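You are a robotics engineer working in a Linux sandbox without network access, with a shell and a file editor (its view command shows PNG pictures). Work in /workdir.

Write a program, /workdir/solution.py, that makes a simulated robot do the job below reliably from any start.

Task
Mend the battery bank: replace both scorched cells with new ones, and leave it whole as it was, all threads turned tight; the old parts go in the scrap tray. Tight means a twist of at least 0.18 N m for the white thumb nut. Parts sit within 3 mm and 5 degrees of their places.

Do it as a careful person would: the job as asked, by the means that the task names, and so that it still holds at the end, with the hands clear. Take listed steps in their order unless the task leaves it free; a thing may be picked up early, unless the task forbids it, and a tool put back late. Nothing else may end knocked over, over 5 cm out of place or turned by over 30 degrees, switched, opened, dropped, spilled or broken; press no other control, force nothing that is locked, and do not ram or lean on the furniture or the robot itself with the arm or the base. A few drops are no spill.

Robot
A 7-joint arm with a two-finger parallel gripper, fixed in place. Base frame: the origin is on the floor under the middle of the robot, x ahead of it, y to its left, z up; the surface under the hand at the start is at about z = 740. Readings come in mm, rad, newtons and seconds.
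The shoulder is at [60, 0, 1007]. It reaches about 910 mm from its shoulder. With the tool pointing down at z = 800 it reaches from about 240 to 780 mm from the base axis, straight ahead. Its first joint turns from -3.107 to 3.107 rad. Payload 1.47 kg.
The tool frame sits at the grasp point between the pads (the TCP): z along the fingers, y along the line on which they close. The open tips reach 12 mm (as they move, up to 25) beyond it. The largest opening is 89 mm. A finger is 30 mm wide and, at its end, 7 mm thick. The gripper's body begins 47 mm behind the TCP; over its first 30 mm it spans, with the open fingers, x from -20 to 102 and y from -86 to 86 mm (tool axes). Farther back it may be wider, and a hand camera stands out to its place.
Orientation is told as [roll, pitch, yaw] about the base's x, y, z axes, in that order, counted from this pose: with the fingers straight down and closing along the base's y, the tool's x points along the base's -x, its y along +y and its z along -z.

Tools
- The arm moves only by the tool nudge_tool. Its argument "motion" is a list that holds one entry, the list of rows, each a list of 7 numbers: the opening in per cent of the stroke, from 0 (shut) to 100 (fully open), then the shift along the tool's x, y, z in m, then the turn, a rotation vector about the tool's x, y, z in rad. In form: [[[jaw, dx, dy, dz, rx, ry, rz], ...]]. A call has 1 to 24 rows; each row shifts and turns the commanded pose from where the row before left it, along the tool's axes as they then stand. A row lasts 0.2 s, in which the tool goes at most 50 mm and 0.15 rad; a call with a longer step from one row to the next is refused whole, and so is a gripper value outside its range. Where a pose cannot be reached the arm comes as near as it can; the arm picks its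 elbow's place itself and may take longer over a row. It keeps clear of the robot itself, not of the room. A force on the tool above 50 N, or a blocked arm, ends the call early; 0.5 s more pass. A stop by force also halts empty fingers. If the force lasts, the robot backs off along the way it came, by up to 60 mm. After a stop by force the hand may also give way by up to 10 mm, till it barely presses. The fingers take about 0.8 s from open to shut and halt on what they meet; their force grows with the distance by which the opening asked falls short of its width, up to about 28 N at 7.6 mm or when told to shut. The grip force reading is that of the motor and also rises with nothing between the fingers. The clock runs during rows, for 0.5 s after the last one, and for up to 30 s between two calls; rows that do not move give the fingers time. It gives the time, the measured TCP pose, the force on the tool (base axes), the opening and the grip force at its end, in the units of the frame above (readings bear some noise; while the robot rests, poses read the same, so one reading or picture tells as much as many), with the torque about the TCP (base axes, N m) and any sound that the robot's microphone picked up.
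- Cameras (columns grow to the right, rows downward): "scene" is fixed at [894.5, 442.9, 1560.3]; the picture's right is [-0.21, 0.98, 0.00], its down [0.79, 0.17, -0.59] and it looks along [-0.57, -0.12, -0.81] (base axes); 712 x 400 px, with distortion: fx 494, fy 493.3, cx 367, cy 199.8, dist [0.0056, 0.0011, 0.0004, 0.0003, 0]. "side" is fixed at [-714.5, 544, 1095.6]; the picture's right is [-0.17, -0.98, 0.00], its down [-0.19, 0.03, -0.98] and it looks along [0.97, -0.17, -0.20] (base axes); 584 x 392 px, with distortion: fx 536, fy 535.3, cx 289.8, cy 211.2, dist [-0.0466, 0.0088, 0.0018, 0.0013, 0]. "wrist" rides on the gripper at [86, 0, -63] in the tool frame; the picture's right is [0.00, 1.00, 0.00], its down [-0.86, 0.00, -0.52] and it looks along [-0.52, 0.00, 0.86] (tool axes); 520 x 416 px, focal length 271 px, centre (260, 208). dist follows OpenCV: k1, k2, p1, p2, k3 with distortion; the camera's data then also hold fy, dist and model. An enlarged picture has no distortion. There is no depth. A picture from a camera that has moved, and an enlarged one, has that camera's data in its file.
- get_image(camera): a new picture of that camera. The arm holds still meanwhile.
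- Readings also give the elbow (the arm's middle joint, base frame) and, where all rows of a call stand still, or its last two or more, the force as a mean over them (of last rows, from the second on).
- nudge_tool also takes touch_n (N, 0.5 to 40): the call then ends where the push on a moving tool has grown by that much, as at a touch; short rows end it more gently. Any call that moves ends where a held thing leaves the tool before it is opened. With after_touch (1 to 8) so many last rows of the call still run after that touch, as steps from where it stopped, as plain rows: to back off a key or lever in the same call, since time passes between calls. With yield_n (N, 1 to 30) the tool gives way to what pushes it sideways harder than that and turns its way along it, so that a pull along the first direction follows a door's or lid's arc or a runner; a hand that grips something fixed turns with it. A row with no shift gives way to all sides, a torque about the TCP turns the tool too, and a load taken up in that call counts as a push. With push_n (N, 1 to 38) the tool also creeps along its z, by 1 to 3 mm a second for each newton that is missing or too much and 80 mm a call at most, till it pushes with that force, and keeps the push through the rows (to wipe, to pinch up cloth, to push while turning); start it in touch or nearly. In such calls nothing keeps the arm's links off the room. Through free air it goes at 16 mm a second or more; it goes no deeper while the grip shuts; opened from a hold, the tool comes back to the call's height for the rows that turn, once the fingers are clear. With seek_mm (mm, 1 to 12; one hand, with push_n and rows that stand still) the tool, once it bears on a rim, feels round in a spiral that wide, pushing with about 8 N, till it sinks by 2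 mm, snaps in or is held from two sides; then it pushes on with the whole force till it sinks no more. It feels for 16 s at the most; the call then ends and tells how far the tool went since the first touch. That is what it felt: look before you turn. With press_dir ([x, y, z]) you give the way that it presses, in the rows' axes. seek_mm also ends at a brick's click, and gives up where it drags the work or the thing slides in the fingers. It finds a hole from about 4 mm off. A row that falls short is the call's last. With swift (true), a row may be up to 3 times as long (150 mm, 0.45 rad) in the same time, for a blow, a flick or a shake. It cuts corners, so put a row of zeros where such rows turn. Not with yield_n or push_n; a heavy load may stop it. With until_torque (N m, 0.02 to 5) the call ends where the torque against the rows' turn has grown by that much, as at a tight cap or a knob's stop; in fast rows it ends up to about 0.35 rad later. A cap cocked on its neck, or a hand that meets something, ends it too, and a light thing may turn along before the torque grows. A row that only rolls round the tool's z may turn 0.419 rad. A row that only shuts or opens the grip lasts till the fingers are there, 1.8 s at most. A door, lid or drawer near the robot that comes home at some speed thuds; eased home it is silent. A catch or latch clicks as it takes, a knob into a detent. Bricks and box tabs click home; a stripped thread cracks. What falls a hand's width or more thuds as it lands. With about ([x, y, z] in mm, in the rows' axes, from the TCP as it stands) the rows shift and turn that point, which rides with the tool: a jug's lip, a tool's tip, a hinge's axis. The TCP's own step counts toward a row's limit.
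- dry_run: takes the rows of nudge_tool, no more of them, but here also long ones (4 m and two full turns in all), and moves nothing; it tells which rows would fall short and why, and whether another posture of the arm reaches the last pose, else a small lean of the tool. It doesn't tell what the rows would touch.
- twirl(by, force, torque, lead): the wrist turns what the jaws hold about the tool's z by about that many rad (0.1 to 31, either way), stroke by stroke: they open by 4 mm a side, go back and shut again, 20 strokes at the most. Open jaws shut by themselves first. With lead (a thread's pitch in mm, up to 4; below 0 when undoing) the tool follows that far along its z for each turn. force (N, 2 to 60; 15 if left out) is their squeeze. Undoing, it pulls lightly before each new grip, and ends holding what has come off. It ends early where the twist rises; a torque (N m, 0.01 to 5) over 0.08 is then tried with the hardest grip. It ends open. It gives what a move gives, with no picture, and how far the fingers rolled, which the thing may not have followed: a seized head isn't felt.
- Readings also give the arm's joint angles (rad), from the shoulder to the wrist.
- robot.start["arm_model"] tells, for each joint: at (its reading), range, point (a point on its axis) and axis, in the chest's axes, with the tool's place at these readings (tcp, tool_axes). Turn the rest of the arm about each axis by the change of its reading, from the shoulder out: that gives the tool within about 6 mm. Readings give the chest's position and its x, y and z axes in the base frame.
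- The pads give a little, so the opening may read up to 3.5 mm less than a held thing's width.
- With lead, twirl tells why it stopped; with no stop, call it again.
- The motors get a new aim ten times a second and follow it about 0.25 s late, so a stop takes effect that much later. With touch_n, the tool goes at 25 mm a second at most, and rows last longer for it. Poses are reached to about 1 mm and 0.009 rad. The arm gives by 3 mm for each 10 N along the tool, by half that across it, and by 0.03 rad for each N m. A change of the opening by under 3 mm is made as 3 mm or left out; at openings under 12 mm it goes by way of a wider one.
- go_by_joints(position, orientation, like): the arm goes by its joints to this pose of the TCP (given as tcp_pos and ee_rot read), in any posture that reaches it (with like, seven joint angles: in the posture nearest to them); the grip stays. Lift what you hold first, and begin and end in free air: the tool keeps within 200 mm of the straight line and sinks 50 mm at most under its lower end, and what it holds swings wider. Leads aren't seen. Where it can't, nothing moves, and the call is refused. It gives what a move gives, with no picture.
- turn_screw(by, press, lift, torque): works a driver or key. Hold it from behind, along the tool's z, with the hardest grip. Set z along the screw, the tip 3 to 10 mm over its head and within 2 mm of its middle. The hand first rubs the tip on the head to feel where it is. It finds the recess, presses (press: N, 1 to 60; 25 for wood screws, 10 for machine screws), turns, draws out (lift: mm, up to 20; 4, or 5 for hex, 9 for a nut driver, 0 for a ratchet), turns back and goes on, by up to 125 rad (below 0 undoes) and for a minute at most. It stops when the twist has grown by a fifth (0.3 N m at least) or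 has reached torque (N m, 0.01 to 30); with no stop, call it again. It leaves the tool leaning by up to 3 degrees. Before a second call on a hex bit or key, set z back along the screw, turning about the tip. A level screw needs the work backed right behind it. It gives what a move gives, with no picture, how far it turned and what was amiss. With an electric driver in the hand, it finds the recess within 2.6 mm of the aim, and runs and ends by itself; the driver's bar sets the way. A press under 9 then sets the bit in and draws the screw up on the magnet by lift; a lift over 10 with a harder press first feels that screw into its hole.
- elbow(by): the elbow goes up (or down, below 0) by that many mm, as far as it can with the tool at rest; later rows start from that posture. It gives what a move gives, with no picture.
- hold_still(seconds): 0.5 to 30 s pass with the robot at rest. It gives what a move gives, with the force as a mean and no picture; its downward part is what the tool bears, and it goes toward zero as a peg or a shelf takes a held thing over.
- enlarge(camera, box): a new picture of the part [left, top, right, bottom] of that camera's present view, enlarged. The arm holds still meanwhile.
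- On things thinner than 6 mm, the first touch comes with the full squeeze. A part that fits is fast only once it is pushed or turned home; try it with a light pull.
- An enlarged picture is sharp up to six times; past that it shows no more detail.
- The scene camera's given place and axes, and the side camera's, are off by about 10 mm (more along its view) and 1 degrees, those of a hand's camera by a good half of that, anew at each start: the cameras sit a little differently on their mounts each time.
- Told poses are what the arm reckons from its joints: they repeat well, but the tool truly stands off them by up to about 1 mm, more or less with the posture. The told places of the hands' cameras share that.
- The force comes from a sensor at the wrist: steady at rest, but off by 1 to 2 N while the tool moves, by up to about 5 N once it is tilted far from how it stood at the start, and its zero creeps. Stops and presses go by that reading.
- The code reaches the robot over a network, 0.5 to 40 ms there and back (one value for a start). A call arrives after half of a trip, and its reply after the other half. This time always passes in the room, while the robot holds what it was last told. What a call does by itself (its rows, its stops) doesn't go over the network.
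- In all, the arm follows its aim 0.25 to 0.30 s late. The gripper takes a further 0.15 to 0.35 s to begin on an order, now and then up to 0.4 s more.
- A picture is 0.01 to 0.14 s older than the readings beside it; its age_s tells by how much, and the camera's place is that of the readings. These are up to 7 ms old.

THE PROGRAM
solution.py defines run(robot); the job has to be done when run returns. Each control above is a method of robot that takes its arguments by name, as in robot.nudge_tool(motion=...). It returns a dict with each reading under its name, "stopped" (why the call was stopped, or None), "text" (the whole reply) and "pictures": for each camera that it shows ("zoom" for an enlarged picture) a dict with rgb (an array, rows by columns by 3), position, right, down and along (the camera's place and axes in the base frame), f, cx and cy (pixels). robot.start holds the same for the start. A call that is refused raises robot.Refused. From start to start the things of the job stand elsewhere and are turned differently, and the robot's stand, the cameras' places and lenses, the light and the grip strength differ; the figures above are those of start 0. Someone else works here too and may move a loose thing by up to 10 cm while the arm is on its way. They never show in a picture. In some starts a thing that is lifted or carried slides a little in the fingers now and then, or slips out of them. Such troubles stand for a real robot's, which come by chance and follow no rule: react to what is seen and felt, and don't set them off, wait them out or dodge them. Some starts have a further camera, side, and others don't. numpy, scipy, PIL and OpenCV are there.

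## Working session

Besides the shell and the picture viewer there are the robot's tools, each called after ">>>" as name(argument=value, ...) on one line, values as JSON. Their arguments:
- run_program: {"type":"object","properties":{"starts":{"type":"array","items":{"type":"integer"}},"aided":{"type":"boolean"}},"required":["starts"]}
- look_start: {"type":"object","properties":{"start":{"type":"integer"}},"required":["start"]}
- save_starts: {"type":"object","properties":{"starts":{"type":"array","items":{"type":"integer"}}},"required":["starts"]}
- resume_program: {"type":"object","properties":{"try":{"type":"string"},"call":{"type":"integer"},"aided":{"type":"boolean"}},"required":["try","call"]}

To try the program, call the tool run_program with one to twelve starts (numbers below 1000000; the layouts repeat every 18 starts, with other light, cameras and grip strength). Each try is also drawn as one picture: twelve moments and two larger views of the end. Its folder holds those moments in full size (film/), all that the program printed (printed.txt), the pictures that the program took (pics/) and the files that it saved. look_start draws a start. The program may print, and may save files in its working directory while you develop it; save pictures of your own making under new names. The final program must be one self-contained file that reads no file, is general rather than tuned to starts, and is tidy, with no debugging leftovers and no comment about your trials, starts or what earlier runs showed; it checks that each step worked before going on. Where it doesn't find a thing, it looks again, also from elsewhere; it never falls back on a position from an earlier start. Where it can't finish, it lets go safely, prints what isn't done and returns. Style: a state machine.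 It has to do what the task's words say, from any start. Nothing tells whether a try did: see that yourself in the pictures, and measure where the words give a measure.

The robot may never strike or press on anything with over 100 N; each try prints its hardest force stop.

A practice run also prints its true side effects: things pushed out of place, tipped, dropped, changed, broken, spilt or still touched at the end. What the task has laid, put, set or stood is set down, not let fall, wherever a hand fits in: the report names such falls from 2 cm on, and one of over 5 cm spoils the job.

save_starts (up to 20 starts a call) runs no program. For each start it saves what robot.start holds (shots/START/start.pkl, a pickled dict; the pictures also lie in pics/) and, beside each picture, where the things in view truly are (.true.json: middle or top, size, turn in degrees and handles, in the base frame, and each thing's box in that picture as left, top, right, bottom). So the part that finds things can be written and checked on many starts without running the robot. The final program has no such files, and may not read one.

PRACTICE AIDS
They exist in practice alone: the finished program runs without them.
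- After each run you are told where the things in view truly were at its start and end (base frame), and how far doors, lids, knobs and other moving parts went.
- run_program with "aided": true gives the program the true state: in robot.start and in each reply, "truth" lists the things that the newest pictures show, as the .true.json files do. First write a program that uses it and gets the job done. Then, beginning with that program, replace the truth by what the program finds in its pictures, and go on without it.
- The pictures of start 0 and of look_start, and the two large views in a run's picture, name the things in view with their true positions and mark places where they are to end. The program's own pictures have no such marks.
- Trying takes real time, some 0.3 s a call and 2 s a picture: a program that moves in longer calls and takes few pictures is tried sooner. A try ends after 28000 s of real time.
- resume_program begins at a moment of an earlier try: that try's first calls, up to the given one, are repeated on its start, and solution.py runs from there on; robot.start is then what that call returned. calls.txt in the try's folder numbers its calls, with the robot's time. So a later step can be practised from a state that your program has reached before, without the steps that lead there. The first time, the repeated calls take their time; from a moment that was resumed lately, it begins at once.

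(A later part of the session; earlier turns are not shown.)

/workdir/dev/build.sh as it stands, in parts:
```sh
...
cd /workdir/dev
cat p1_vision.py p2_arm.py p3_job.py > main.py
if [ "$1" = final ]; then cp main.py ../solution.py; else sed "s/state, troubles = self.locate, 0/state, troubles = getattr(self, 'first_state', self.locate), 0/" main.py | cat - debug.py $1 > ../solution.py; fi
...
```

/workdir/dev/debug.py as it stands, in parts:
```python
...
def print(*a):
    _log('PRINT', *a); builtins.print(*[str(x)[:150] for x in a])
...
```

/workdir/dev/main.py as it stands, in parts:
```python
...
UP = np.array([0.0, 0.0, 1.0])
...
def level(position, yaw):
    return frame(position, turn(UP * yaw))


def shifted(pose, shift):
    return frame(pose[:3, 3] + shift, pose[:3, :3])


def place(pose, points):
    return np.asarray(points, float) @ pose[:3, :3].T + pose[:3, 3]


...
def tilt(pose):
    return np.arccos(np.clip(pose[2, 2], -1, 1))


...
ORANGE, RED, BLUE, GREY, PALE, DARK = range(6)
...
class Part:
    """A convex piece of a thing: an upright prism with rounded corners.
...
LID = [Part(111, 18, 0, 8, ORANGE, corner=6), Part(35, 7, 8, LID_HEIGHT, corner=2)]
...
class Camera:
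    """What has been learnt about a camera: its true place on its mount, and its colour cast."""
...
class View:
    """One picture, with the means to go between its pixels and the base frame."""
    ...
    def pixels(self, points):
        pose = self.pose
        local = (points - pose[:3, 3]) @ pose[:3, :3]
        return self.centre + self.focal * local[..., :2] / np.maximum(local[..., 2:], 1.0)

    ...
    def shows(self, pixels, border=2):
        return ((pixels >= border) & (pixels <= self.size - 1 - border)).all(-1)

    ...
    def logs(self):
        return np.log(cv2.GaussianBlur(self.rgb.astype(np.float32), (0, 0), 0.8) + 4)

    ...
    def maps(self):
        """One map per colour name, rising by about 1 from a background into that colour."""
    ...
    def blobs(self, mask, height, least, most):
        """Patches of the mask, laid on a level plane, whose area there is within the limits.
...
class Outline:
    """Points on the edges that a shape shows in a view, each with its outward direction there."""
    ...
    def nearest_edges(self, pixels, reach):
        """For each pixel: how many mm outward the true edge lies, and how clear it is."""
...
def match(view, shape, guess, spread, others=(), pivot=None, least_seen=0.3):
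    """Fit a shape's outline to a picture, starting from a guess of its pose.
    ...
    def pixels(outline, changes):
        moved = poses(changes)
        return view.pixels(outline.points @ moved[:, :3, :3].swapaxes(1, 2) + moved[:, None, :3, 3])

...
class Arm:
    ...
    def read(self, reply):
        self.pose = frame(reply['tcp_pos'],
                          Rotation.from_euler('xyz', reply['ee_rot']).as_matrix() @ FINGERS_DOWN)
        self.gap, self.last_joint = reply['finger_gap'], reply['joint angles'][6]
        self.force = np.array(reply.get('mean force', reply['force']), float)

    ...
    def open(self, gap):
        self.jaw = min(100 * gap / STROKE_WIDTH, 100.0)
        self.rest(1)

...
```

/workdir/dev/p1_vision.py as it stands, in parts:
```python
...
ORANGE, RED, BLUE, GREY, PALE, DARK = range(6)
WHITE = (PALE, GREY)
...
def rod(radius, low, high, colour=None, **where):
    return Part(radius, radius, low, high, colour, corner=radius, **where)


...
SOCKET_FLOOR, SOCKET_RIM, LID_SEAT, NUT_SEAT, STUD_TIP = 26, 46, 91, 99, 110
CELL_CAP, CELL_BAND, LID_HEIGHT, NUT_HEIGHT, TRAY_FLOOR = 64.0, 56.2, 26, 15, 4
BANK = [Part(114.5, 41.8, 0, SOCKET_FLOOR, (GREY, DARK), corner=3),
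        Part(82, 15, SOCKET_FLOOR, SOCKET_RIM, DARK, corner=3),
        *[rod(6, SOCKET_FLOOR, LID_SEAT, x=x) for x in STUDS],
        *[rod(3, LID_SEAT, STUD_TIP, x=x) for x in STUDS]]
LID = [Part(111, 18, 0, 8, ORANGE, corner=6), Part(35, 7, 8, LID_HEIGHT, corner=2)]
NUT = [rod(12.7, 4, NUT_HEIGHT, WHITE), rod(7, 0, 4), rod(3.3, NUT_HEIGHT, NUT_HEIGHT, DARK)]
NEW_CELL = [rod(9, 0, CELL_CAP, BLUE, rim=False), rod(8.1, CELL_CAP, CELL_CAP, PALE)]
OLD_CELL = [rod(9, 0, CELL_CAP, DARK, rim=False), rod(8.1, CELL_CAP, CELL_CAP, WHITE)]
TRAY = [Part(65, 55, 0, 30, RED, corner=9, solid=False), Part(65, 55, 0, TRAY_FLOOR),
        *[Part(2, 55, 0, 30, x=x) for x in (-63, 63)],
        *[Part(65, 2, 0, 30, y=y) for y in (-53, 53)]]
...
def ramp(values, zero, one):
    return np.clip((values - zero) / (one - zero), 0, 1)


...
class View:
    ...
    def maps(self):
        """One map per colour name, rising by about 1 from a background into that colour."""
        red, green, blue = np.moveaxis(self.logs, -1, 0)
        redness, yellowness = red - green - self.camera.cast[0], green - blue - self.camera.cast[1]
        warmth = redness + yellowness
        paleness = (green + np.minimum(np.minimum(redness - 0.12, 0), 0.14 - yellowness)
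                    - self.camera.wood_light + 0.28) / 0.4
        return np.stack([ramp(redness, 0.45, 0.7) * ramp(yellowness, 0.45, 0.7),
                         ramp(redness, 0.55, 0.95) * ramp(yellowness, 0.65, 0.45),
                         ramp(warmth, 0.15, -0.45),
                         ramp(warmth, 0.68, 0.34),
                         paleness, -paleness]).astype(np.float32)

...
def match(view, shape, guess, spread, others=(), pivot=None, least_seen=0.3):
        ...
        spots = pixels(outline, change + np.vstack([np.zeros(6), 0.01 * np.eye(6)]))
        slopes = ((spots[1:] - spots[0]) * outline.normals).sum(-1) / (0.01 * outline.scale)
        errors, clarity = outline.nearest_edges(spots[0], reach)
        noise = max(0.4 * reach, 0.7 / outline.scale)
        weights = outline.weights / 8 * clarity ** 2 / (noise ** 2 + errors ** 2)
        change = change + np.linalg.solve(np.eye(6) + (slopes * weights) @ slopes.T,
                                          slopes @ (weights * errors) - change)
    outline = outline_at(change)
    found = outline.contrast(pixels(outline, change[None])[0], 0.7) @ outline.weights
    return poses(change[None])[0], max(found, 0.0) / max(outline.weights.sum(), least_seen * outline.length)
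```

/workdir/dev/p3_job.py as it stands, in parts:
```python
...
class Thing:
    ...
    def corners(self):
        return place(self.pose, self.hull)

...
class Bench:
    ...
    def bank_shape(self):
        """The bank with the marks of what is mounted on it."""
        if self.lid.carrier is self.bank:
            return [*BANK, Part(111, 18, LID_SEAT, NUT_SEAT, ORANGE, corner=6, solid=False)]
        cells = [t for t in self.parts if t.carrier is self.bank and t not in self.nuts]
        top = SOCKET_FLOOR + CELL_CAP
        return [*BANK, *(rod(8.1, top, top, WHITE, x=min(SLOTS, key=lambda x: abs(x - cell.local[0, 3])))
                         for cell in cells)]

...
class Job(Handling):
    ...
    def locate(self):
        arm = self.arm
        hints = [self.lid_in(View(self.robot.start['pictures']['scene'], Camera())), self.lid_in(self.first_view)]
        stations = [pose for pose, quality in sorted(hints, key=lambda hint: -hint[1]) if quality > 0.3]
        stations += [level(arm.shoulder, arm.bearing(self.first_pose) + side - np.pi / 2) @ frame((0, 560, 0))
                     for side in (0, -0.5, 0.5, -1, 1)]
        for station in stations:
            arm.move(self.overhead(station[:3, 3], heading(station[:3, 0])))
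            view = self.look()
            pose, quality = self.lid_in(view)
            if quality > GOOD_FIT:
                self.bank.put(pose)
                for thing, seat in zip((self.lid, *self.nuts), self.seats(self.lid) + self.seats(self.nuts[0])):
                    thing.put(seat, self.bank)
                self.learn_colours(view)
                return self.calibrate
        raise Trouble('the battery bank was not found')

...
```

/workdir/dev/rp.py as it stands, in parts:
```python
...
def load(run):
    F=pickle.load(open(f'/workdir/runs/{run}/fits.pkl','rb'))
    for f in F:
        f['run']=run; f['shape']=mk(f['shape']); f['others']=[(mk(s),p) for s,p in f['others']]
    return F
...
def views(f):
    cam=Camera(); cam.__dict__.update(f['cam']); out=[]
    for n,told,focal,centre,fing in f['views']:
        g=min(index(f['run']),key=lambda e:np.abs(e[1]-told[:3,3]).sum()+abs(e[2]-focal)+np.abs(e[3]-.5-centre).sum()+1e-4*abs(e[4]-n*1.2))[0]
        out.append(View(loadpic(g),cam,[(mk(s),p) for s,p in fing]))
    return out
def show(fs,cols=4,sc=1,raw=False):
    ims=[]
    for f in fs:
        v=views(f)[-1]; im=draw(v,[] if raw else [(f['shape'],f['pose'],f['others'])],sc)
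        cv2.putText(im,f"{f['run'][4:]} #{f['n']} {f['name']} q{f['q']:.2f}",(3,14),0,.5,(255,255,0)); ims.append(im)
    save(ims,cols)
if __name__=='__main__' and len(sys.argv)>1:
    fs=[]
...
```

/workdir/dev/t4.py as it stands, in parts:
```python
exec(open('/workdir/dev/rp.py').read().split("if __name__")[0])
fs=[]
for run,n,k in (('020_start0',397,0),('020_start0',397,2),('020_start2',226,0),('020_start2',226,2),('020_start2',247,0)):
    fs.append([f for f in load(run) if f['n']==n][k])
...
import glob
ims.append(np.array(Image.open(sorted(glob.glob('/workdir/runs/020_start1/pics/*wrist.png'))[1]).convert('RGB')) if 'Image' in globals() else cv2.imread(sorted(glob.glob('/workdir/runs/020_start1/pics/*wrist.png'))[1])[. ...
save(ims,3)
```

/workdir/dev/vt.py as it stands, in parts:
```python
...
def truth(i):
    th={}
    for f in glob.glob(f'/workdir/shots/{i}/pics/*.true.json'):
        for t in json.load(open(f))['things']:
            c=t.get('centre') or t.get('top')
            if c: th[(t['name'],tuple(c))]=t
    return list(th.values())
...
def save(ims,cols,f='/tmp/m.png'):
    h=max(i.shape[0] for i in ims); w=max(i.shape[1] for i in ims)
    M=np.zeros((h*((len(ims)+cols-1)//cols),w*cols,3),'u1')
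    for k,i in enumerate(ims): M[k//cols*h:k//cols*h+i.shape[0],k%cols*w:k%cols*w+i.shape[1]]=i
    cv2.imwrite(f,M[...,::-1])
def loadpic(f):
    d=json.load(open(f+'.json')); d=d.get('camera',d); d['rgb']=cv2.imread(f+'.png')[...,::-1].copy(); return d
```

View /tmp/m.png

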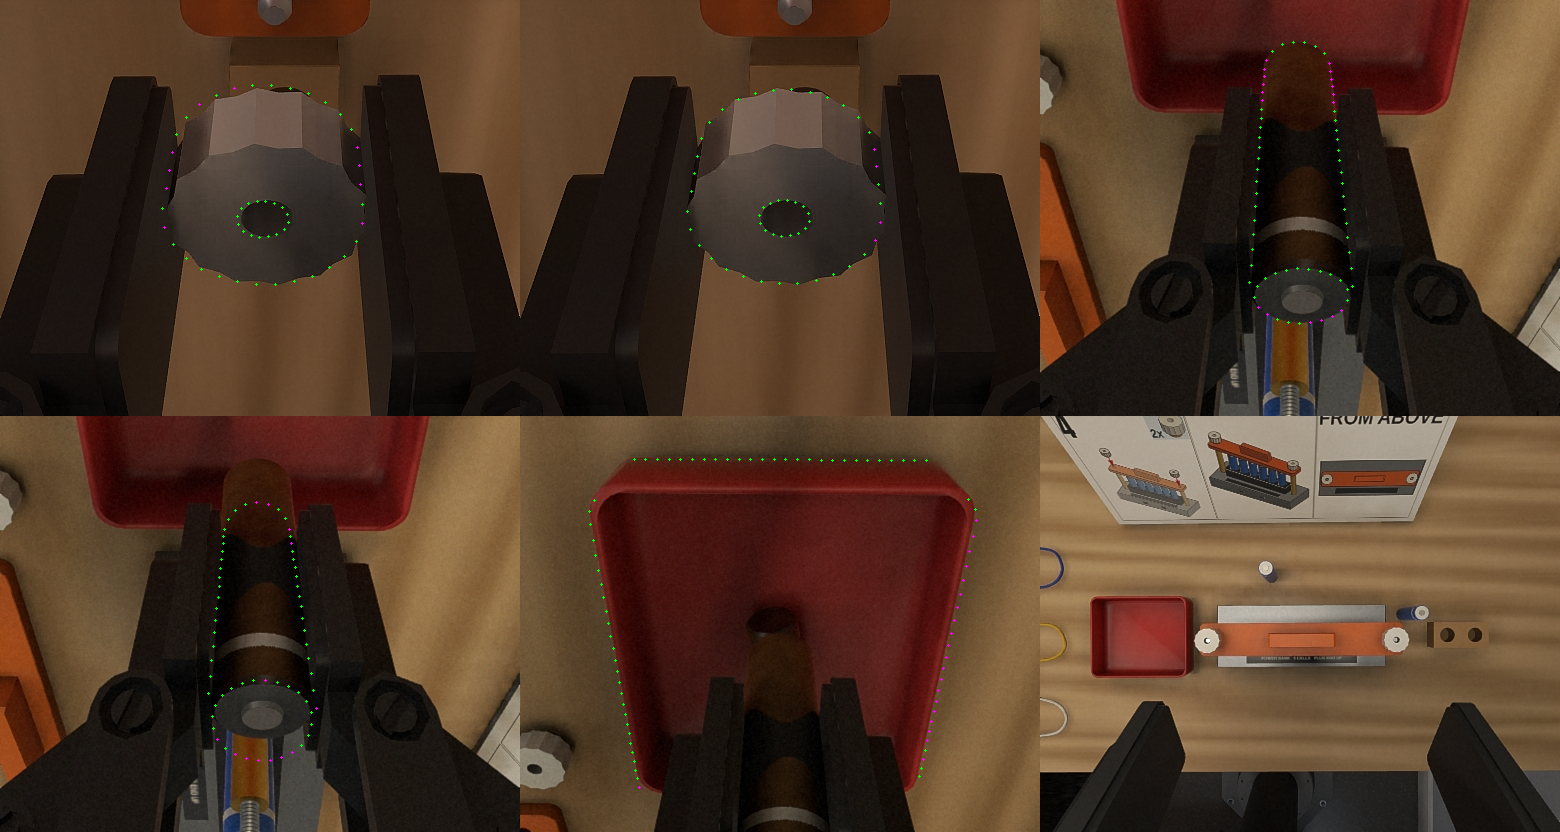

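```bash
cd /workdir/dev; cat > t5.py <<'E'
exec(open('/workdir/dev/rp.py').read().split("if __name__")[0])
import collections
acc=collections.defaultdict(list)
for run in ('020_start0','020_start2','017_start3'):
    seen=set()
    for f in load(run):
        if f['q']<0.45 or (f['n'],f['name']) in seen or f['caller'] in('calibrate','confirm'): continue
        seen.add((f['n'],f['name']))
        v=views(f)[-1]
        for k,part in enumerate(f['shape']):
            if part.colour is None: continue
            sh=[p if p is part else Part(*p.half[:2],p.middle[2]-p.half[2],p.middle[2]+p.half[2],None,x=p.middle[0],y=p.middle[1],solid=p.solid) for p in f['shape']]
            try: o=Outline(v,sh,f['pose'],f['others'])
            except ValueError: continue
            if len(o.points)<8: continue
            e,c=o.nearest_edges(v.pixels(place(f['pose'],o.points)),1.8)
            g=c>0.5
            loc=(o.points-part.middle)/np.maximum(part.half,1e-3)
            for nm,m in (('x',np.abs(loc[:,0])>np.abs(loc[:,1])),('y',np.abs(loc[:,0])<=np.abs(loc[:,1]))):
                if (g&m).sum()>3: acc[(f['name'],f['caller'],min(k,3),nm if part.half.max()>50 else '')].append(np.mean(e[g&m]))
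for k in sorted(acc): print(k,len(acc[k]),'%.2f +- %.2f'%(np.mean(acc[k]),np.std(acc[k])))
ims=[]
for n in ('002','004','006'):
    g=sorted(glob.glob(f'/workdir/runs/020_start1/pics/*wrist.png'))[1+len(ims)][:-4]
    v=View(loadpic(g),Camera()); im=np.repeat((v.maps[ORANGE]*255).astype('u1')[...,None],3,2)
    print(g[-12:],[(np.round(b[:3,3]),round(match(v,LID,shifted(b,-UP*8),[12,12,10,0,0,.05])[1],2)) for b in v.blobs(v.maps[ORANGE]>.5,839,3e3,30e3)])
    ims.append(im)
save(ims,3)
E
python3 t5.py
```

```text
('battery bank', 'fits', 0, 'x') 7 -0.15 +- 0.12
('battery bank', 'fits', 0, 'y') 7 0.08 +- 0.07
('battery bank', 'fits', 1, 'x') 1 0.41 +- 0.00
('battery bank', 'fits', 1, 'y') 1 -0.19 +- 0.00
('battery bank', 'fits', 3, '') 12 0.55 +- 0.13
('battery bank', 'fits', 3, 'y') 6 -0.70 +- 0.07
('battery bank', 'refine', 0, 'x') 21 -0.32 +- 0.43
('battery bank', 'refine', 0, 'y') 31 -0.04 +- 0.15
('battery bank', 'refine', 1, 'x') 15 0.43 +- 0.36
('battery bank', 'refine', 1, 'y') 16 -0.23 +- 0.09
('battery bank', 'refine', 3, '') 112 0.51 +- 0.19
('battery bank', 'refine', 3, 'x') 11 -0.69 +- 0.35
('battery bank', 'refine', 3, 'y') 17 -0.45 +- 0.14
('lid', 'fits', 0, 'x') 1 -0.47 +- 0.00
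('lid', 'fits', 0, 'y') 1 -0.48 +- 0.00
('lid', 'refine', 0, 'x') 4 -0.12 +- 0.08
('lid', 'refine', 0, 'y') 4 -0.13 +- 0.08
('lid', 'refine_held', 0, 'x') 2 -0.20 +- 0.03
('lid', 'refine_held', 0, 'y') 4 -0.32 +- 0.15
('new cell', 'fits', 0, '') 15 -0.36 +- 0.26
('new cell', 'fits', 1, '') 14 0.18 +- 0.03
('new cell', 'refine', 0, '') 10 -0.31 +- 0.10
('new cell', 'refine', 1, '') 14 0.14 +- 0.03
('new cell', 'refine_held', 0, '') 13 0.09 +- 0.31
('new cell', 'refine_held', 1, '') 28 0.22 +- 0.31
('scorched cell', 'fits', 0, '') 16 -0.09 +- 0.20
('scorched cell', 'fits', 1, '') 12 0.25 +- 0.02
('scorched cell', 'refine_held', 0, '') 11 -0.16 +- 0.08
('scorched cell', 'refine_held', 1, '') 12 0.15 +- 0.27
('scrap tray', 'fits', 0, 'x') 7 -0.40 +- 0.21
('scrap tray', 'fits', 0, 'y') 7 -0.29 +- 0.08
('scrap tray', 'refine', 0, 'x') 6 -0.14 +- 0.17
('scrap tray', 'refine', 0, 'y') 6 -0.44 +- 0.30
('thumb nut', 'fits', 0, '') 4 -0.43 +- 0.11
('thumb nut', 'fits', 2, '') 4 -0.15 +- 0.02
('thumb nut', 'refine', 0, '') 28 -0.13 +- 0.10
('thumb nut', 'refine', 2, '') 28 -0.09 +- 0.23
('thumb nut', 'refine_held', 0, '') 34 -0.08 +- 0.23
('thumb nut', 'refine_held', 2, '') 34 -0.03 +- 0.14
cs/002_wrist []
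cs/005_wrist []
cs/007_wrist [(array([525., 319., 839.]), np.float64(0.5))]
```

View /tmp/m.png

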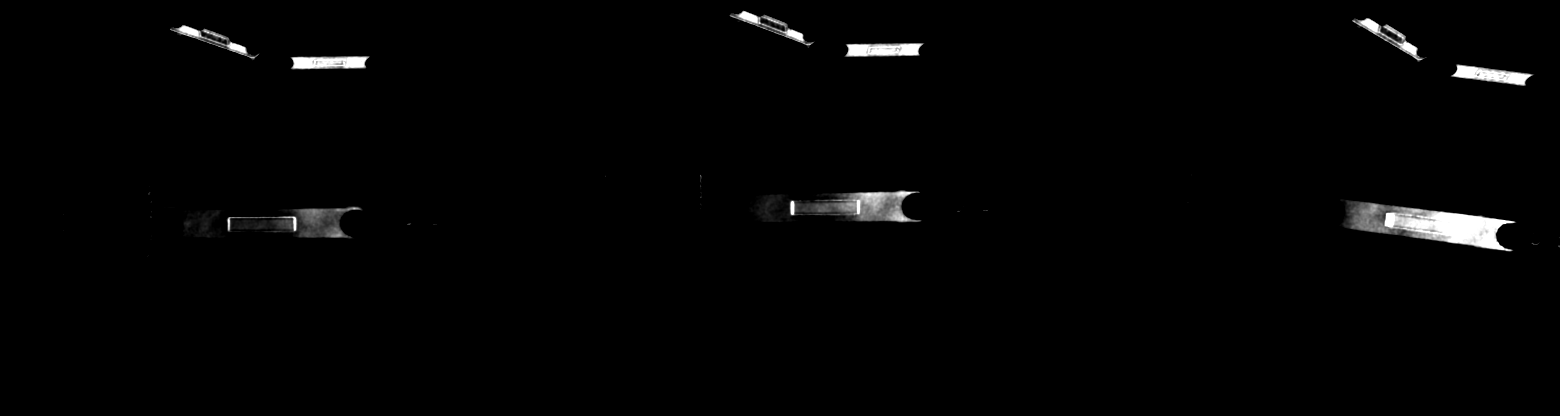

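```bash
cd /workdir/dev; cat > t6.py <<'E'
exec(open('/workdir/dev/rp.py').read().split("if __name__")[0])
import re
rows=[]
for run in sorted(os.listdir('/workdir/runs')):
    if not re.match(r'012|013|017|020',run): continue
    i=int(run.split('start')[1]); T=truth(i)
    lid=[t for t in T if 'lid' in t['name']][0]; 
    B=level([*lid['centre'][:2],740],np.radians(lid['yaw']))
    fs=sorted(glob.glob(f'/workdir/runs/{run}/pics/*wrist.png'))[:4]+[f'/workdir/runs/{run}/pics/000_scene.png']
    for g in fs:
        try: v=View(loadpic(g[:-4]),Camera())
        except Exception as e: continue
        out=[]
        for pts in ([(x,y,99) for x in (*range(-75,-44,5),*range(45,76,5)) for y in (-4,0,4)],[(x,y,4) for x in range(-240,-199,8) for y in range(-15,16,8)],[(x,y,0) for x in range(-100,101,20) for y in (-130,-110,-90)]):
            px=v.pixels(place(B,pts))
            if v.shows(px).mean()<1: out.append(None); continue
            c,r=px.round().astype(int).T; L=v.logs[r,c]; rd,ye=L[:,0]-L[:,1],L[:,1]-L[:,2]; out.append((rd,ye))
        if out[0] is None or np.median(out[0][0])<0.4: continue
        rows.append((run,g[-13:-4],out))
best={}
for run,g,out in rows:
    k=(run.split('_')[1],'scene' in g); m=np.percentile(out[0][0]+out[0][1],10)
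    if k not in best or m<best[k][0]: best[k]=(m,run,g,out)
for k,(m,run,g,out) in sorted(best.items(),key=lambda e:e[0][::-1]):
    print(run,g,' | '.join('-' if o is None else 'r %.2f %.2f y %.2f %.2f'%(*np.percentile(o[0],[10,90]),*np.percentile(o[1],[10,90])) for o in out))
E
python3 t6.py
```

```text
013_start0 002_wrist r 0.72 0.77 y 0.53 0.64 | r 0.97 1.08 y 0.11 0.13 | r 0.32 0.36 y 0.37 0.42
020_start1 002_wrist r 0.60 0.65 y 0.46 0.56 | r 0.90 1.10 y 0.12 0.15 | r 0.22 0.26 y 0.33 0.38
012_start11 000_wrist r 0.64 0.83 y 0.62 0.88 | r 0.99 1.10 y 0.13 0.15 | r 0.30 0.35 y 0.37 0.41
012_start12 000_wrist r 0.73 0.76 y 0.71 0.90 | - | r 0.23 0.28 y 0.33 0.39
013_start15 002_wrist r 0.64 0.69 y 0.48 0.61 | r 0.78 0.87 y 0.03 0.08 | r 0.21 0.26 y 0.30 0.37
013_start17 000_wrist r 0.11 0.83 y 0.04 0.83 | r 1.21 1.27 y 0.12 0.15 | r 0.32 0.36 y 0.35 0.39
020_start2 007_wrist r 0.63 0.71 y 0.52 0.72 | r 1.01 1.17 y 0.16 0.23 | r 0.09 0.26 y 0.20 0.42
012_start3 000_wrist r 0.25 0.81 y 0.21 1.01 | r 1.21 1.26 y 0.19 0.24 | r 0.27 0.33 y 0.40 0.47
012_start6 000_wrist r 0.75 0.80 y 0.79 0.99 | r 1.08 1.16 y 0.13 0.15 | r 0.26 0.29 y 0.35 0.41
012_start7 000_wrist r 0.83 0.88 y 0.90 1.19 | r 1.21 1.29 y 0.23 0.26 | r 0.33 0.38 y 0.43 0.52
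012_start1 000_scene r 0.36 0.96 y 0.23 1.38 | r 1.09 1.19 y 0.11 0.14 | r 0.23 0.28 y 0.35 0.41
012_start10 000_scene r 0.35 0.66 y 0.35 0.61 | r 0.94 1.10 y 0.09 0.10 | r 0.33 0.37 y 0.32 0.38
013_start15 000_scene r 0.17 0.73 y 0.17 0.81 | r 0.89 1.04 y 0.13 0.18 | r 0.26 0.30 y 0.37 0.45
013_start17 000_scene r 0.48 0.88 y 0.34 1.01 | r 1.16 1.29 y 0.16 0.18 | r 0.34 0.39 y 0.38 0.45
012_start2 000_scene r 0.78 0.84 y 0.81 1.12 | r 1.19 1.26 y 0.21 0.24 | r 0.29 0.33 y 0.41 0.49
012_start3 000_scene r 0.74 0.80 y 0.82 1.03 | r 1.21 1.27 y 0.15 0.19 | r 0.26 0.31 y 0.36 0.44
012_start4 000_scene r 0.84 0.88 y 0.86 1.03 | r 1.18 1.34 y 0.19 0.25 | r 0.34 0.37 y 0.39 0.45
012_start6 000_scene r 0.77 0.87 y 0.83 1.24 | r 1.17 1.30 y 0.12 0.15 | r 0.29 0.32 y 0.37 0.41
012_start7 000_scene r 0.40 0.77 y 0.32 0.94 | r 0.96 1.13 y 0.13 0.15 | r 0.27 0.29 y 0.38 0.42
```

```bash
cd /workdir/dev; python3 - <<'E'
s=open('p1_vision.py').read()
def rep(a,b):
    global s
    assert s.count(a)==1,(s.count(a),a)
    s=s.replace(a,b)
rep('''        return np.stack([ramp(redness, 0.45, 0.7) * ramp(yellowness, 0.45, 0.7),
                         ramp(redness, 0.55, 0.95) * ramp(yellowness, 0.65, 0.45),''','''        orangeness = ramp(yellowness / np.maximum(redness, 0.3), 0.3, 0.6)
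        return np.stack([ramp(redness, 0.4, 0.66) * orangeness,
                         ramp(redness, 0.45, 0.8) * (1 - orangeness),''')
rep('''Part(82, 15, SOCKET_FLOOR''','''Part(82.3, 14.8, SOCKET_FLOOR''')
rep('''NUT = [rod(12.7, 4''','''NUT = [rod(12.45, 4''')
rep('''rod(3.3, NUT_HEIGHT''','''rod(3.2, NUT_HEIGHT''')
rep('''NEW_CELL = [rod(9, 0, CELL_CAP, BLUE, rim=False), rod(8.1,''','''NEW_CELL = [rod(8.8, 0, CELL_CAP, BLUE, rim=False), rod(8.3,''')
rep('''OLD_CELL = [rod(9, 0, CELL_CAP, DARK, rim=False), rod(8.1,''','''OLD_CELL = [rod(8.8, 0, CELL_CAP, DARK, rim=False), rod(8.3,''')
rep('''TRAY = [Part(65, 55, 0, 30, RED''','''TRAY = [Part(64.7, 54.7, 0, 30, RED''')
rep('''[0], 0.7) @ outline.weights''','''[0], 0.9) @ outline.weights''')
open('p1_vision.py','w').write(s)
s=open('p3_job.py').read()
rep('rod(8.1, top','rod(8.5, top')
open('p3_job.py','w').write(s)
E
cat > replay.py <<'E'
exec(open('/workdir/dev/rp.py').read().split("if __name__")[0])
import collections
from multiprocessing import Pool
SH={'lid':LID,'thumb nut':NUT,'new cell':NEW_CELL,'sound cell':NEW_CELL,'scorched cell':OLD_CELL,'scrap tray':TRAY}
def newshape(f):
    if f['name'] in SH: return SH[f['name']]
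    return BANK+[rod(8.5,90,90,WHITE,x=p.middle[0]) if p.flat else p for p in f['shape'][6:]]
def err(f,pose):
    zs=np.concatenate([p.corners[:,2] for p in f['shape']]); mid=place(pose,[0,0,32.5 if 'cell' in f['name'] else (zs.min()+zs.max())/2])
    if not f['truth']: return np.full(3,np.nan)
    return min((mid-t['centre'] for t in f['truth']),key=np.linalg.norm)
def one(f):
    v=views(f)[-1]; pose,q=match(v,newshape(f),f['guess'],f['spread'],f['others'],**f['pivot'])
    return q,err(f,pose)
if __name__=='__main__':
    F=[f for run in sys.argv[1:] for f in load(run) if f['caller']!='calibrate']
    with Pool(8) as p: R=p.map(one,F)
    acc=collections.defaultdict(list)
    for f,(q,e) in zip(F,R):
        e0=err(f,f['pose']); k=(f['name'],f['caller'],f['spread'][2] if f['caller']=='refine_held' else np.linalg.norm(e0[:2])<6)
        acc[k].append((f['q'],q,np.linalg.norm(e0[:2]),np.linalg.norm(e[:2])))
    for k in sorted(acc):
        a=np.array(acc[k]); print(k,len(a),'q old %.2f %.2f %.2f new %.2f %.2f %.2f'%(*np.percentile(a[:,0],[0,50,100]),*np.percentile(a[:,1],[0,50,100])),'err old %.1f %.1f new %.1f %.1f'%(*np.nanpercentile(a[:,2],[50,100]),*np.nanpercentile(a[:,3],[50,100])))
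E
nproc; time python3 replay.py 020_start0 020_start2 017_start3 017_start0 2>&1 | grep -v Warn
```

```text
2
('battery bank', 'fits', np.True_) 9 q old 0.56 0.64 0.95 new 0.77 0.81 0.94 err old 1.0 1.6 new 0.9 1.6
('battery bank', 'refine', np.True_) 42 q old 0.30 0.82 0.98 new 0.30 0.92 0.98 err old 0.8 3.9 new 0.7 3.9
('lid', 'confirm', np.True_) 2 q old 0.90 0.93 0.96 new 0.97 0.98 0.99 err old 1.2 2.1 new 1.2 1.9
('lid', 'fits', np.True_) 2 q old 0.69 0.75 0.81 new 0.96 0.97 0.99 err old 0.8 0.9 new 0.8 0.9
('lid', 'refine', np.True_) 6 q old 0.83 0.90 0.93 new 0.97 0.98 1.00 err old 1.5 3.7 new 1.5 3.6
('lid', 'refine_held', 0.3) 4 q old 0.56 0.78 0.88 new 0.94 0.97 0.99 err old 0.8 1.3 new 0.9 1.5
('lid', 'refine_held', 9) 4 q old 0.73 0.87 0.89 new 0.92 0.96 0.99 err old 1.0 1.4 new 0.9 1.4
('lid', 'refine_held', 14) 4 q old 0.72 0.86 0.89 new 0.93 0.96 0.98 err old 1.6 2.9 new 1.8 2.9
('new cell', 'confirm', np.True_) 8 q old 0.79 0.92 0.93 new 0.74 0.91 0.94 err old 0.9 1.6 new 1.0 1.6
('new cell', 'fits', np.False_) 21 q old 0.26 0.31 0.47 new 0.27 0.39 0.58 err old 137.5 207.6 new 138.2 207.7
('new cell', 'fits', np.True_) 15 q old 0.25 0.61 0.72 new 0.32 0.66 0.82 err old 1.2 5.2 new 1.2 5.0
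('new cell', 'refine', np.True_) 9 q old 0.68 0.77 1.00 new 0.78 0.83 1.00 err old 0.5 1.1 new 0.5 1.2
('new cell', 'refine_held', 0.3) 20 q old 0.40 0.55 0.83 new 0.25 0.62 0.85 err old 0.7 3.7 new 0.8 3.8
('new cell', 'refine_held', 9) 20 q old 0.41 0.55 0.82 new 0.28 0.61 0.85 err old 0.7 3.6 new 0.8 3.6
('new cell', 'refine_held', 14) 20 q old 0.28 0.59 0.82 new 0.31 0.65 0.83 err old 2.2 5.0 new 1.8 5.8
('scorched cell', 'fits', np.False_) 3 q old 0.40 0.89 0.91 new 0.40 0.93 0.93 err old 345.7 346.3 new 345.9 346.3
('scorched cell', 'fits', np.True_) 8 q old 0.89 0.94 1.00 new 0.84 0.90 0.95 err old 0.9 1.5 new 0.9 1.6
('scorched cell', 'refine_held', 0.3) 8 q old 0.60 0.75 0.93 new 0.60 0.75 0.90 err old 1.1 1.8 new 0.9 1.6
('scorched cell', 'refine_held', 9) 8 q old 0.60 0.75 0.93 new 0.60 0.76 0.89 err old 0.9 1.7 new 0.8 1.5
('scorched cell', 'refine_held', 14) 8 q old 0.63 0.70 0.91 new 0.65 0.75 0.89 err old 2.1 3.2 new 1.4 1.9
('scrap tray', 'fits', np.False_) 4 q old 0.45 0.58 0.58 new 0.46 0.57 0.59 err old 13.6 14.1 new 13.6 14.1
('scrap tray', 'fits', np.True_) 9 q old 0.70 0.74 0.76 new 0.77 0.79 0.80 err old 1.2 2.0 new 1.0 1.7
('scrap tray', 'refine', np.True_) 8 q old 0.47 0.78 0.94 new 0.70 0.84 0.99 err old 1.3 2.9 new 1.2 2.9
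('thumb nut', 'confirm', np.True_) 8 q old 0.99 1.00 1.00 new 0.99 1.00 1.00 err old 0.8 1.4 new 1.1 1.5
('thumb nut', 'fits', np.True_) 4 q old 0.84 0.89 0.93 new 0.88 0.94 0.99 err old 1.9 2.1 new 1.9 2.0
('thumb nut', 'refine', np.True_) 16 q old 0.98 1.00 1.00 new 0.99 1.00 1.00 err old 0.9 1.6 new 0.9 1.6
('thumb nut', 'refine_held', 0.3) 19 q old 0.58 0.68 0.91 new 0.66 0.77 0.91 err old 1.3 3.9 new 1.3 3.8
('thumb nut', 'refine_held', 9) 19 q old 0.58 0.68 0.91 new 0.65 0.77 0.91 err old 1.7 4.1 new 1.5 3.9
('thumb nut', 'refine_held', 14) 19 q old 0.71 0.77 0.88 new 0.69 0.78 0.91 err old 3.0 4.8 new 2.1 3.6
real	0m12.490s
user	0m21.900s
sys	0m2.608s
```

```bash
cd /workdir/dev; cat > t7.py <<'E'
exec(open('/workdir/dev/replay.py').read().split("if __name__=='__main__':\n    F=")[0])
F=[f for run in ('020_start0','020_start2','017_start3') for f in load(run) if f['name']=='new cell']
fs=[]
for f in F:
    v=views(f)[-1]; f['shape']=newshape(f); f['pose'],f['q']=match(v,f['shape'],f['guess'],f['spread'],f['others'],**f['pivot']); f['e']=np.linalg.norm(err(f,f['pose'])[:2])
a=sorted((f for f in F if f['caller']=='fits' and f['e']>6),key=lambda f:-f['q'])[:3]
b=sorted((f for f in F if f['caller']=='refine_held' and f['spread'][2]==0.3),key=lambda f:f['q'])[:3]
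for f in a+b: print(f['run'],f['n'],round(f['q'],2),round(f['e'],1),np.degrees(tilt(f['pose'])).round())
show(a+b,3)
E
python3 t7.py
```

```text
020_start2 71 0.58 23.7 90.0
020_start2 70 0.5 138.2 90.0
020_start2 70 0.44 137.4 90.0
017_start3 266 0.25 0.4 0.0
020_start2 270 0.42 1.4 0.0
020_start2 272 0.46 3.7 6.0
```

View /tmp/m.png

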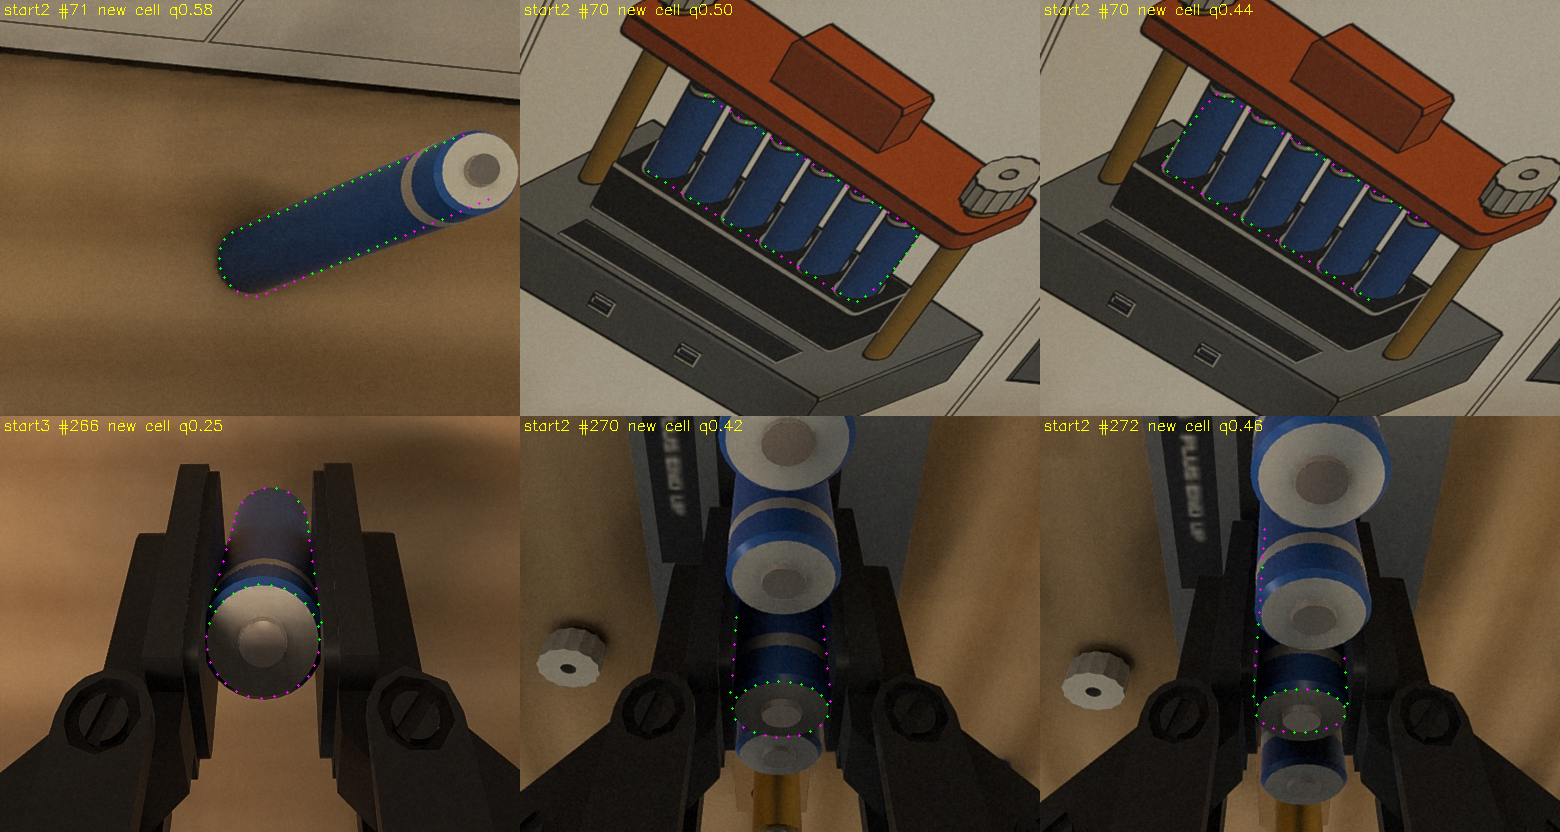

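```bash
cd /workdir/runs; awk '/^fit_cell/{f=1} /^close_lid/{exit} f' 020_start2/log.txt | sed -n '10,42p'| cut -c1-170; grep -A14 "^insert" 020_start2/log.txt | grep "FIT\|seek\|TOUCH" | tail -22 | cut -c1-150
```

```text
  #260 t361 n18 touch_n=4.0 p[37.2,87.1,49.7] q7 -1.79 F[0.2,0.0,0.1] Mz0.00 gap31.9  
  #261 t362 n1  p[37.0,87.5,50.7] q7 -1.79 F[0.2,0.0,0.3] Mz-0.01 gap18.3  
  #262 t364 n7 touch_n=6.0 p[36.7,87.9,75.6] q7 -1.78 F[0.1,0.0,-0.4] Mz0.00 gap18.3  
insert #262 t364
  #263 t366 n4  p[35.9,86.8,148.1] q7 -1.73 F[0.1,0.0,-0.3] Mz0.00 gap18.3  
  #264 t367 n4  p[40.2,0.2,147.7] q7 -1.65 F[0.1,-0.2,-0.1] Mz0.00 gap18.3  
  #265 t368 n1  p[40.4,0.1,126.2] q7 -1.68 F[0.2,-0.2,-0.4] Mz-0.01 gap18.3  
 FIT#266 refine battery bank q0.96 at[0.5,0.1,0.0] tilt0.0 d[0.5,0.1,0.0] ERR[-0.1,0.3,0.4] ttilt 0 dyaw -0.0
 FIT#267 refine_held new cell q0.41 at[38.6,0.2,75.8] tilt0.3 d[-0.6,-0.0,-0.2] ERR[-1.1,0.4,0.7] ttilt 0
 FIT#267 refine_held new cell q0.42 at[39.1,0.3,75.1] tilt0.3 d[-0.1,-0.0,-0.9] ERR[-0.5,0.4,0.0] ttilt 0
 FIT#267 refine_held new cell q0.50 at[34.2,0.3,74.4] tilt5.2 d[-5.0,0.0,-1.6] ERR[-2.6,0.4,-0.8] ttilt 0
  #268 t369 n2  p[40.2,0.0,108.5] q7 -1.70 F[0.2,-0.1,-0.3] Mz0.00 gap18.3  
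  #269 t371 n9 touch_n=3.0 p[39.3,-0.3,82.2] q7 -1.74 F[-0.7,0.3,-0.1] Mz-0.01 gap18.3 TOUCH 
 FIT#270 refine_held new cell q0.43 at[38.2,-0.0,31.9] tilt0.3 d[0.2,0.1,0.1] ERR[-1.5,0.1,0.8] ttilt 0
 FIT#270 refine_held new cell q0.46 at[37.8,-0.1,31.7] tilt0.3 d[-0.2,0.1,-0.1] ERR[-1.8,0.1,0.6] ttilt 0
 FIT#270 refine_held new cell q0.54 at[32.9,-0.0,30.9] tilt5.6 d[-5.1,0.1,-0.9] ERR[-3.6,0.1,-0.4] ttilt 0
  #271 t379 n3 push_n=8.0 seek_mm=3 p[40.1,-2.9,76.8] q7 -1.77 F[-1.4,-0.9,1.1] Mz0.00 gap18.3 it sank and bears again, or is held from two sides the tool went since the 
 FIT#272 refine_held new cell q0.46 at[33.4,-1.4,25.5] tilt5.9 d[-0.2,0.0,-0.0] ERR[-3.7,0.1,-0.8] ttilt 1
 FIT#272 refine_held new cell q0.45 at[33.6,-1.4,25.4] tilt6.0 d[-0.0,0.0,-0.2] ERR[-3.6,0.1,-0.9] ttilt 1
 FIT#272 refine_held new cell q0.53 at[37.2,-1.4,27.4] tilt1.6 d[3.6,-0.0,1.9] ERR[-3.1,0.1,1.3] ttilt 1
  #273 t380 n1  p[39.3,-1.8,76.9] q7 -1.76 F[0.2,-0.1,0.0] Mz-0.01 gap31.9  
  #274 t382 n5  p[39.6,-3.8,146.8] q7 -1.67 F[0.0,-0.1,0.1] Mz-0.01 gap31.9  
 FIT#275 confirm new cell q0.79 at[38.9,-0.9,27.2] tilt0.2 d[-0.1,-0.9,1.2] ERR[-0.9,0.7,2.1] ttilt 0
fit_cell #275 t382
make_handy #275 t382 new cell
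pick #275 t382 new cell
  #276 t383 n1  p[39.8,-3.8,146.4] q7 -1.67 F[0.1,-0.1,0.1] Mz-0.01 gap31.9  
  #277 t385 n7  p[249.7,119.2,144.5] q7 -2.09 F[0.2,0.2,0.1] Mz-0.01 gap31.9  
  #278 t386 n1  p[250.1,119.0,120.8] q7 -2.10 F[0.2,-0.2,0.2] Mz-0.01 gap31.9  
 FIT#279 refine new cell q0.78 at[250.3,118.2,0.5] tilt0.0 d[0.0,-0.5,0.0] ERR[-0.9,0.4,1.4] ttilt 0
  #280 t387 n1  p[250.1,119.0,120.9] q7 -2.10 F[0.3,-0.4,0.1] Mz-0.01 gap31.9  
  #281 t391 n18 touch_n=4.0 p[249.8,118.7,50.2] q7 -2.13 F[0.2,-0.4,0.2] Mz-0.01 gap31.9  
  #282 t392 n1  p[250.0,118.6,50.2] q7 -2.13 F[0.1,-0.2,0.1] Mz-0.01 gap18.3  
 FIT#313 refine_held lid q0.73 at[0.9,-80.0,138.0] tilt0.2 d[0.1,0.2,-1.7] ERR[0.3,-0.6,-1.6] ttilt 0 dyaw 0.4
 FIT#313 refine_held lid q0.72 at[1.0,-80.1,137.8] tilt0.3 d[0.2,0.2,-1.9] ERR[0.4,-0.6,-1.8] ttilt 0 dyaw 0.4
  #317 t434 n9 touch_n=3.0 p[-0.5,-0.7,126.1] q7 -1.64 F[0.4,-0.1,-0.3] Mz-0.01 gap13.9 TOUCH 
 FIT#318 refine_held lid q0.56 at[-0.6,-0.5,90.7] tilt0.3 d[-0.1,-0.1,-0.3] ERR[-0.5,-0.2,0.1] ttilt 0 dyaw 0.5
 FIT#318 refine_held lid q0.85 at[-0.2,-0.3,88.8] tilt0.8 d[0.3,0.1,-2.2] ERR[-0.3,-0.1,-1.8] ttilt 0 dyaw 0.4
 FIT#335 refine battery bank q0.75 at[-0.4,0.1,0.0] tilt0.0 d[-0.4,0.1,0.0] ERR[-0.3,0.4,0.4] ttilt 0 dyaw -0.4
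 FIT#336 refine_held thumb nut q0.59 at[-97.7,1.0,139.6] tilt0.2 d[0.3,0.1,-0.1] ERR[0.4,-0.1,0.5] ttilt 1
 FIT#336 refine_held thumb nut q0.59 at[-97.7,1.0,139.6] tilt0.3 d[0.3,0.1,-0.1] ERR[0.3,-0.1,0.5] ttilt 1
 FIT#336 refine_held thumb nut q0.72 at[-95.0,1.0,137.5] tilt1.6 d[2.9,0.1,-2.2] ERR[2.8,-0.1,-1.6] ttilt 1
  #338 t456 n7 touch_n=3.0 p[-100.0,-0.0,138.4] q7 -1.48 F[0.0,-0.3,1.0] Mz0.00 gap25.5 TOUCH 
 FIT#339 refine_held thumb nut q0.78 at[-97.8,0.1,107.9] tilt0.3 d[-0.2,0.1,-0.0] ERR[2.2,-0.3,-2.2] ttilt 1
 FIT#339 refine_held thumb nut q0.79 at[-97.7,0.1,107.7] tilt0.4 d[0.0,0.1,-0.2] ERR[2.4,-0.3,-2.4] ttilt 1
 FIT#339 refine_held thumb nut q0.80 at[-97.6,0.1,107.8] tilt1.0 d[0.1,0.1,-0.2] ERR[2.4,-0.3,-2.3] ttilt 1
 FIT#423 refine battery bank q0.78 at[0.1,-0.0,0.0] tilt0.0 d[0.1,-0.0,0.0] ERR[-0.5,0.3,0.4] ttilt 0 dyaw -0.4
 FIT#424 refine_held thumb nut q0.68 at[97.1,-0.1,140.2] tilt0.1 d[0.1,0.0,-0.1] ERR[-0.3,0.2,0.1] ttilt 1
 FIT#424 refine_held thumb nut q0.68 at[97.2,-0.1,140.0] tilt0.3 d[0.2,0.0,-0.3] ERR[-0.1,0.2,-0.1] ttilt 1
 FIT#424 refine_held thumb nut q0.81 at[99.8,-0.0,137.9] tilt0.7 d[2.9,0.1,-2.4] ERR[2.4,0.2,-2.2] ttilt 1
  #427 t592 n7 touch_n=3.0 p[94.5,0.1,137.8] q7 -1.80 F[-0.3,-0.1,1.2] Mz0.00 gap26.1 TOUCH 
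 FIT#428 refine_held thumb nut q0.88 at[98.1,0.2,107.8] tilt0.3 d[-0.0,0.0,0.0] ERR[2.8,-0.2,-2.3] ttilt 1
 FIT#428 refine_held thumb nut q0.88 at[98.1,0.2,107.8] tilt0.4 d[0.0,0.0,-0.0] ERR[2.8,-0.2,-2.3] ttilt 1
 FIT#428 refine_held thumb nut q0.88 at[98.3,0.2,107.6] tilt1.0 d[0.2,0.0,-0.1] ERR[3.0,-0.2,-2.5] ttilt 1
  #429 t597 n3 push_n=8.0 seek_mm=3 p[97.5,-1.7,132.0] q7 -1.80 F[0.5,-0.3,0.4] Mz-0.02 gap26.1 it sank and bears again, or is held from two sides the
```

```bash
cd /workdir/runs; grep -l "left the tool" */printed.txt */log.txt */calls.txt 2>/dev/null; for d in 012_*; do echo "== $d $(wc -l < $d/printed.txt)"; done | tr '\n' ' '; ls 012_start1; tail -12 012_start1/printed.txt | cut -c1-200
```

```text
012_start10/log.txt
== 012_start1 0 == 012_start10 0 == 012_start11 0 == 012_start12 0 == 012_start2 0 == 012_start3 0 == 012_start4 0 == 012_start6 0 == 012_start7 0 == 012_start9 0 calls.txt
film
film.png
log.txt
pics
printed.txt
solution.py
```

```bash
cd /workdir/runs; grep -B7 -A3 "left the tool" 012_start10/log.txt | cut -c1-220; sed -n '/^def run/,$p' 012_start10/solution.py | head -60 | cut -c1-160; ls 019_start0/pics | tail -12
```

```text
ST carry [ 0.1  0.1 29.2] [226.0, 466.0, 821.0] 0 18.4 None
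nudge  3 rt1 24.3|[226.3,466.3,940.3]|[0.004,-0.002,-0.786]|[0.1,-0.1,-0.4]|[0.02,0.01,-0.01]|18.4|28.0 q7 -1.297 q3 -1.103
ST carry [-0.6  0.2 29.3] [227.0, 466.0, 911.0] 0 18.4 None
nudge  5 rt1 25.8|[387.4,459.7,938.2]|[-0.004,0.003,-0.785]|[-0.4,0.2,-0.7]|[-0.04,-0.05,0.0]|18.4|27.7 q7 -1.703 q3 -0.963
ST carry [-1.   0.  29.2] [388.0, 459.0, 909.0] 0 18.4 None
nudge  5 rt2 27.4|[204.7,485.8,940.8]|[-0.002,0.002,-0.787]|[0.2,-0.1,-0.2]|[0.01,0.04,-0.01]|17.9|0.4 q7 -1.276 q3 -1.061
ST carry [-0.1  0.4 36.8] [205.0, 486.0, 904.0] 0 17.9 None
nudge  4 rt1 28.1|[203.8,487.1,906.6]|[-0.004,0.002,-0.787]|[-0.1,0.0,0.3]|[0.0,0.0,0.0]|0.0|22.5|heard: thud|stopped in row 2: the held thing left the tool; the commanded pose is now the measured one q7 -1.314 q3 -1.005
ST lower [ -3.3   0.6 130.6] [206.0, 485.0, 776.0] 2 0.0 stopped in row 2: the held thing left the tool; the commanded pose is now the measured one
nudge {'touch_n': 2} 24 rt3 33.5|[204.1,487.1,858.8]|[-0.004,0.002,-0.787]|[-0.2,0.2,0.2]|[-0.02,-0.03,0.0]|0.0|22.2 q7 -1.368 q3 -0.918
nudge {'touch_n': 2} 24 rt3 37.4|[204.3,487.9,828.7]|[-0.002,0.002,-0.787]|[0.0,0.1,0.5]|[-0.02,0.01,0.0]|0.0|21.9|stopped in row 17: touch q7 -1.415 q3 -0.878
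nudge {'touch_n': 2} 11 rt1 38.4|[204.4,487.5,828.8]|[-0.002,0.002,-0.787]|[-0.1,-0.1,0.4]|[0.03,0.0,0.0]|0.0|21.5|stopped in row 2: touch q7 -1.415 q3 -0.876
def run(robot):
    a = Arm(robot); r=robot.start
    lid=things(r,'orange contact lid')[0]; c=np.array(lid['centre'])*[1,1,0]; yw=np.radians(lid['yaw'])
    u=-np.array([np.cos(yw),np.sin(yw),0]); v=np.array([u[1],-u[0],0]); R=down(yw)
    def cells(): return [t for t in things(a.last,'blue cell') if abs(t['centre'][2]-798)>1 or abs((np.array(t['centre'])-c)@v)>5]
    def st(tag):
        t=min(cells(),key=lambda t:np.linalg.norm(t['centre']-a.p),default=None)
        if t: print('ST',tag,((t['centre']-a.p)@a.R).round(1),t['centre'],t['tilt'],a.last['finger_gap'],a.last['stopped'])
    print('ST start',[t['centre'] for t in cells()])
    S=np.array(min(cells(),key=lambda t:np.linalg.norm(np.array(t['centre'][:2])-[60,0]))['centre'])*[1,1,0]
    if np.linalg.norm(S[:2]-[60,0])>700: S=None
    if a.last['joint angles'][6]>0: roll(a,-3)
    if S is None: return
    a.move(S+Z*1000,R); a.grip(45); a.call('get_image',camera='wrist'); a.call('get_image',camera='scene'); st('above')
    for k in range(4):
        t=min(cells(),key=lambda t:np.linalg.norm(t['centre'][:2]-S[:2])); S=np.array(t['centre'])*[1,1,0]
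        if t['tilt']>5: break
        a.move(S+Z*860,R); st('hover'); a.move(S+Z*803,R); st('down'); a.grip(0); st('grip')
        for P in (S+Z*850,S+Z*940,c+Z*940):
            a.move(P,R); st('carry')
            if a.last['finger_gap']<10: break
        if a.last['finger_gap']<10:
            a.call('hold_still',seconds=2); a.call('get_image',camera='scene'); st('LOST'); break
        S=c-v*110+u*(120+30*(k%2))
        a.move(S+Z*940,R); st('carry'); a.move(S+Z*820,R); st('lower'); a.move(S+Z*790,R,step=2,touch_n=2); a.grip(45); a.move(S+Z*900,R); st('left')
371_zoom.json
371_zoom.png
372_zoom.json
372_zoom.png
373_zoom.json
373_zoom.png
377_wrist.json
377_wrist.png
381_zoom.json
381_zoom.png
382_zoom.json
382_zoom.png
```

```bash
cd /workdir/dev; python3 - <<'E'
import cv2,numpy as np,glob
fs=sorted(glob.glob('/workdir/runs/019_start0/pics/*.png'))[-9:]
print([f[-13:] for f in fs])
ims=[cv2.imread(f) for f in (fs[0],fs[1],fs[-2])]
cv2.imwrite('/tmp/m.png',np.hstack(ims))
E
```

```text
['368_wrist.png', '/369_zoom.png', '/370_zoom.png', '/371_zoom.png', '/372_zoom.png', '/373_zoom.png', '377_wrist.png', '/381_zoom.png', '/382_zoom.png']
```

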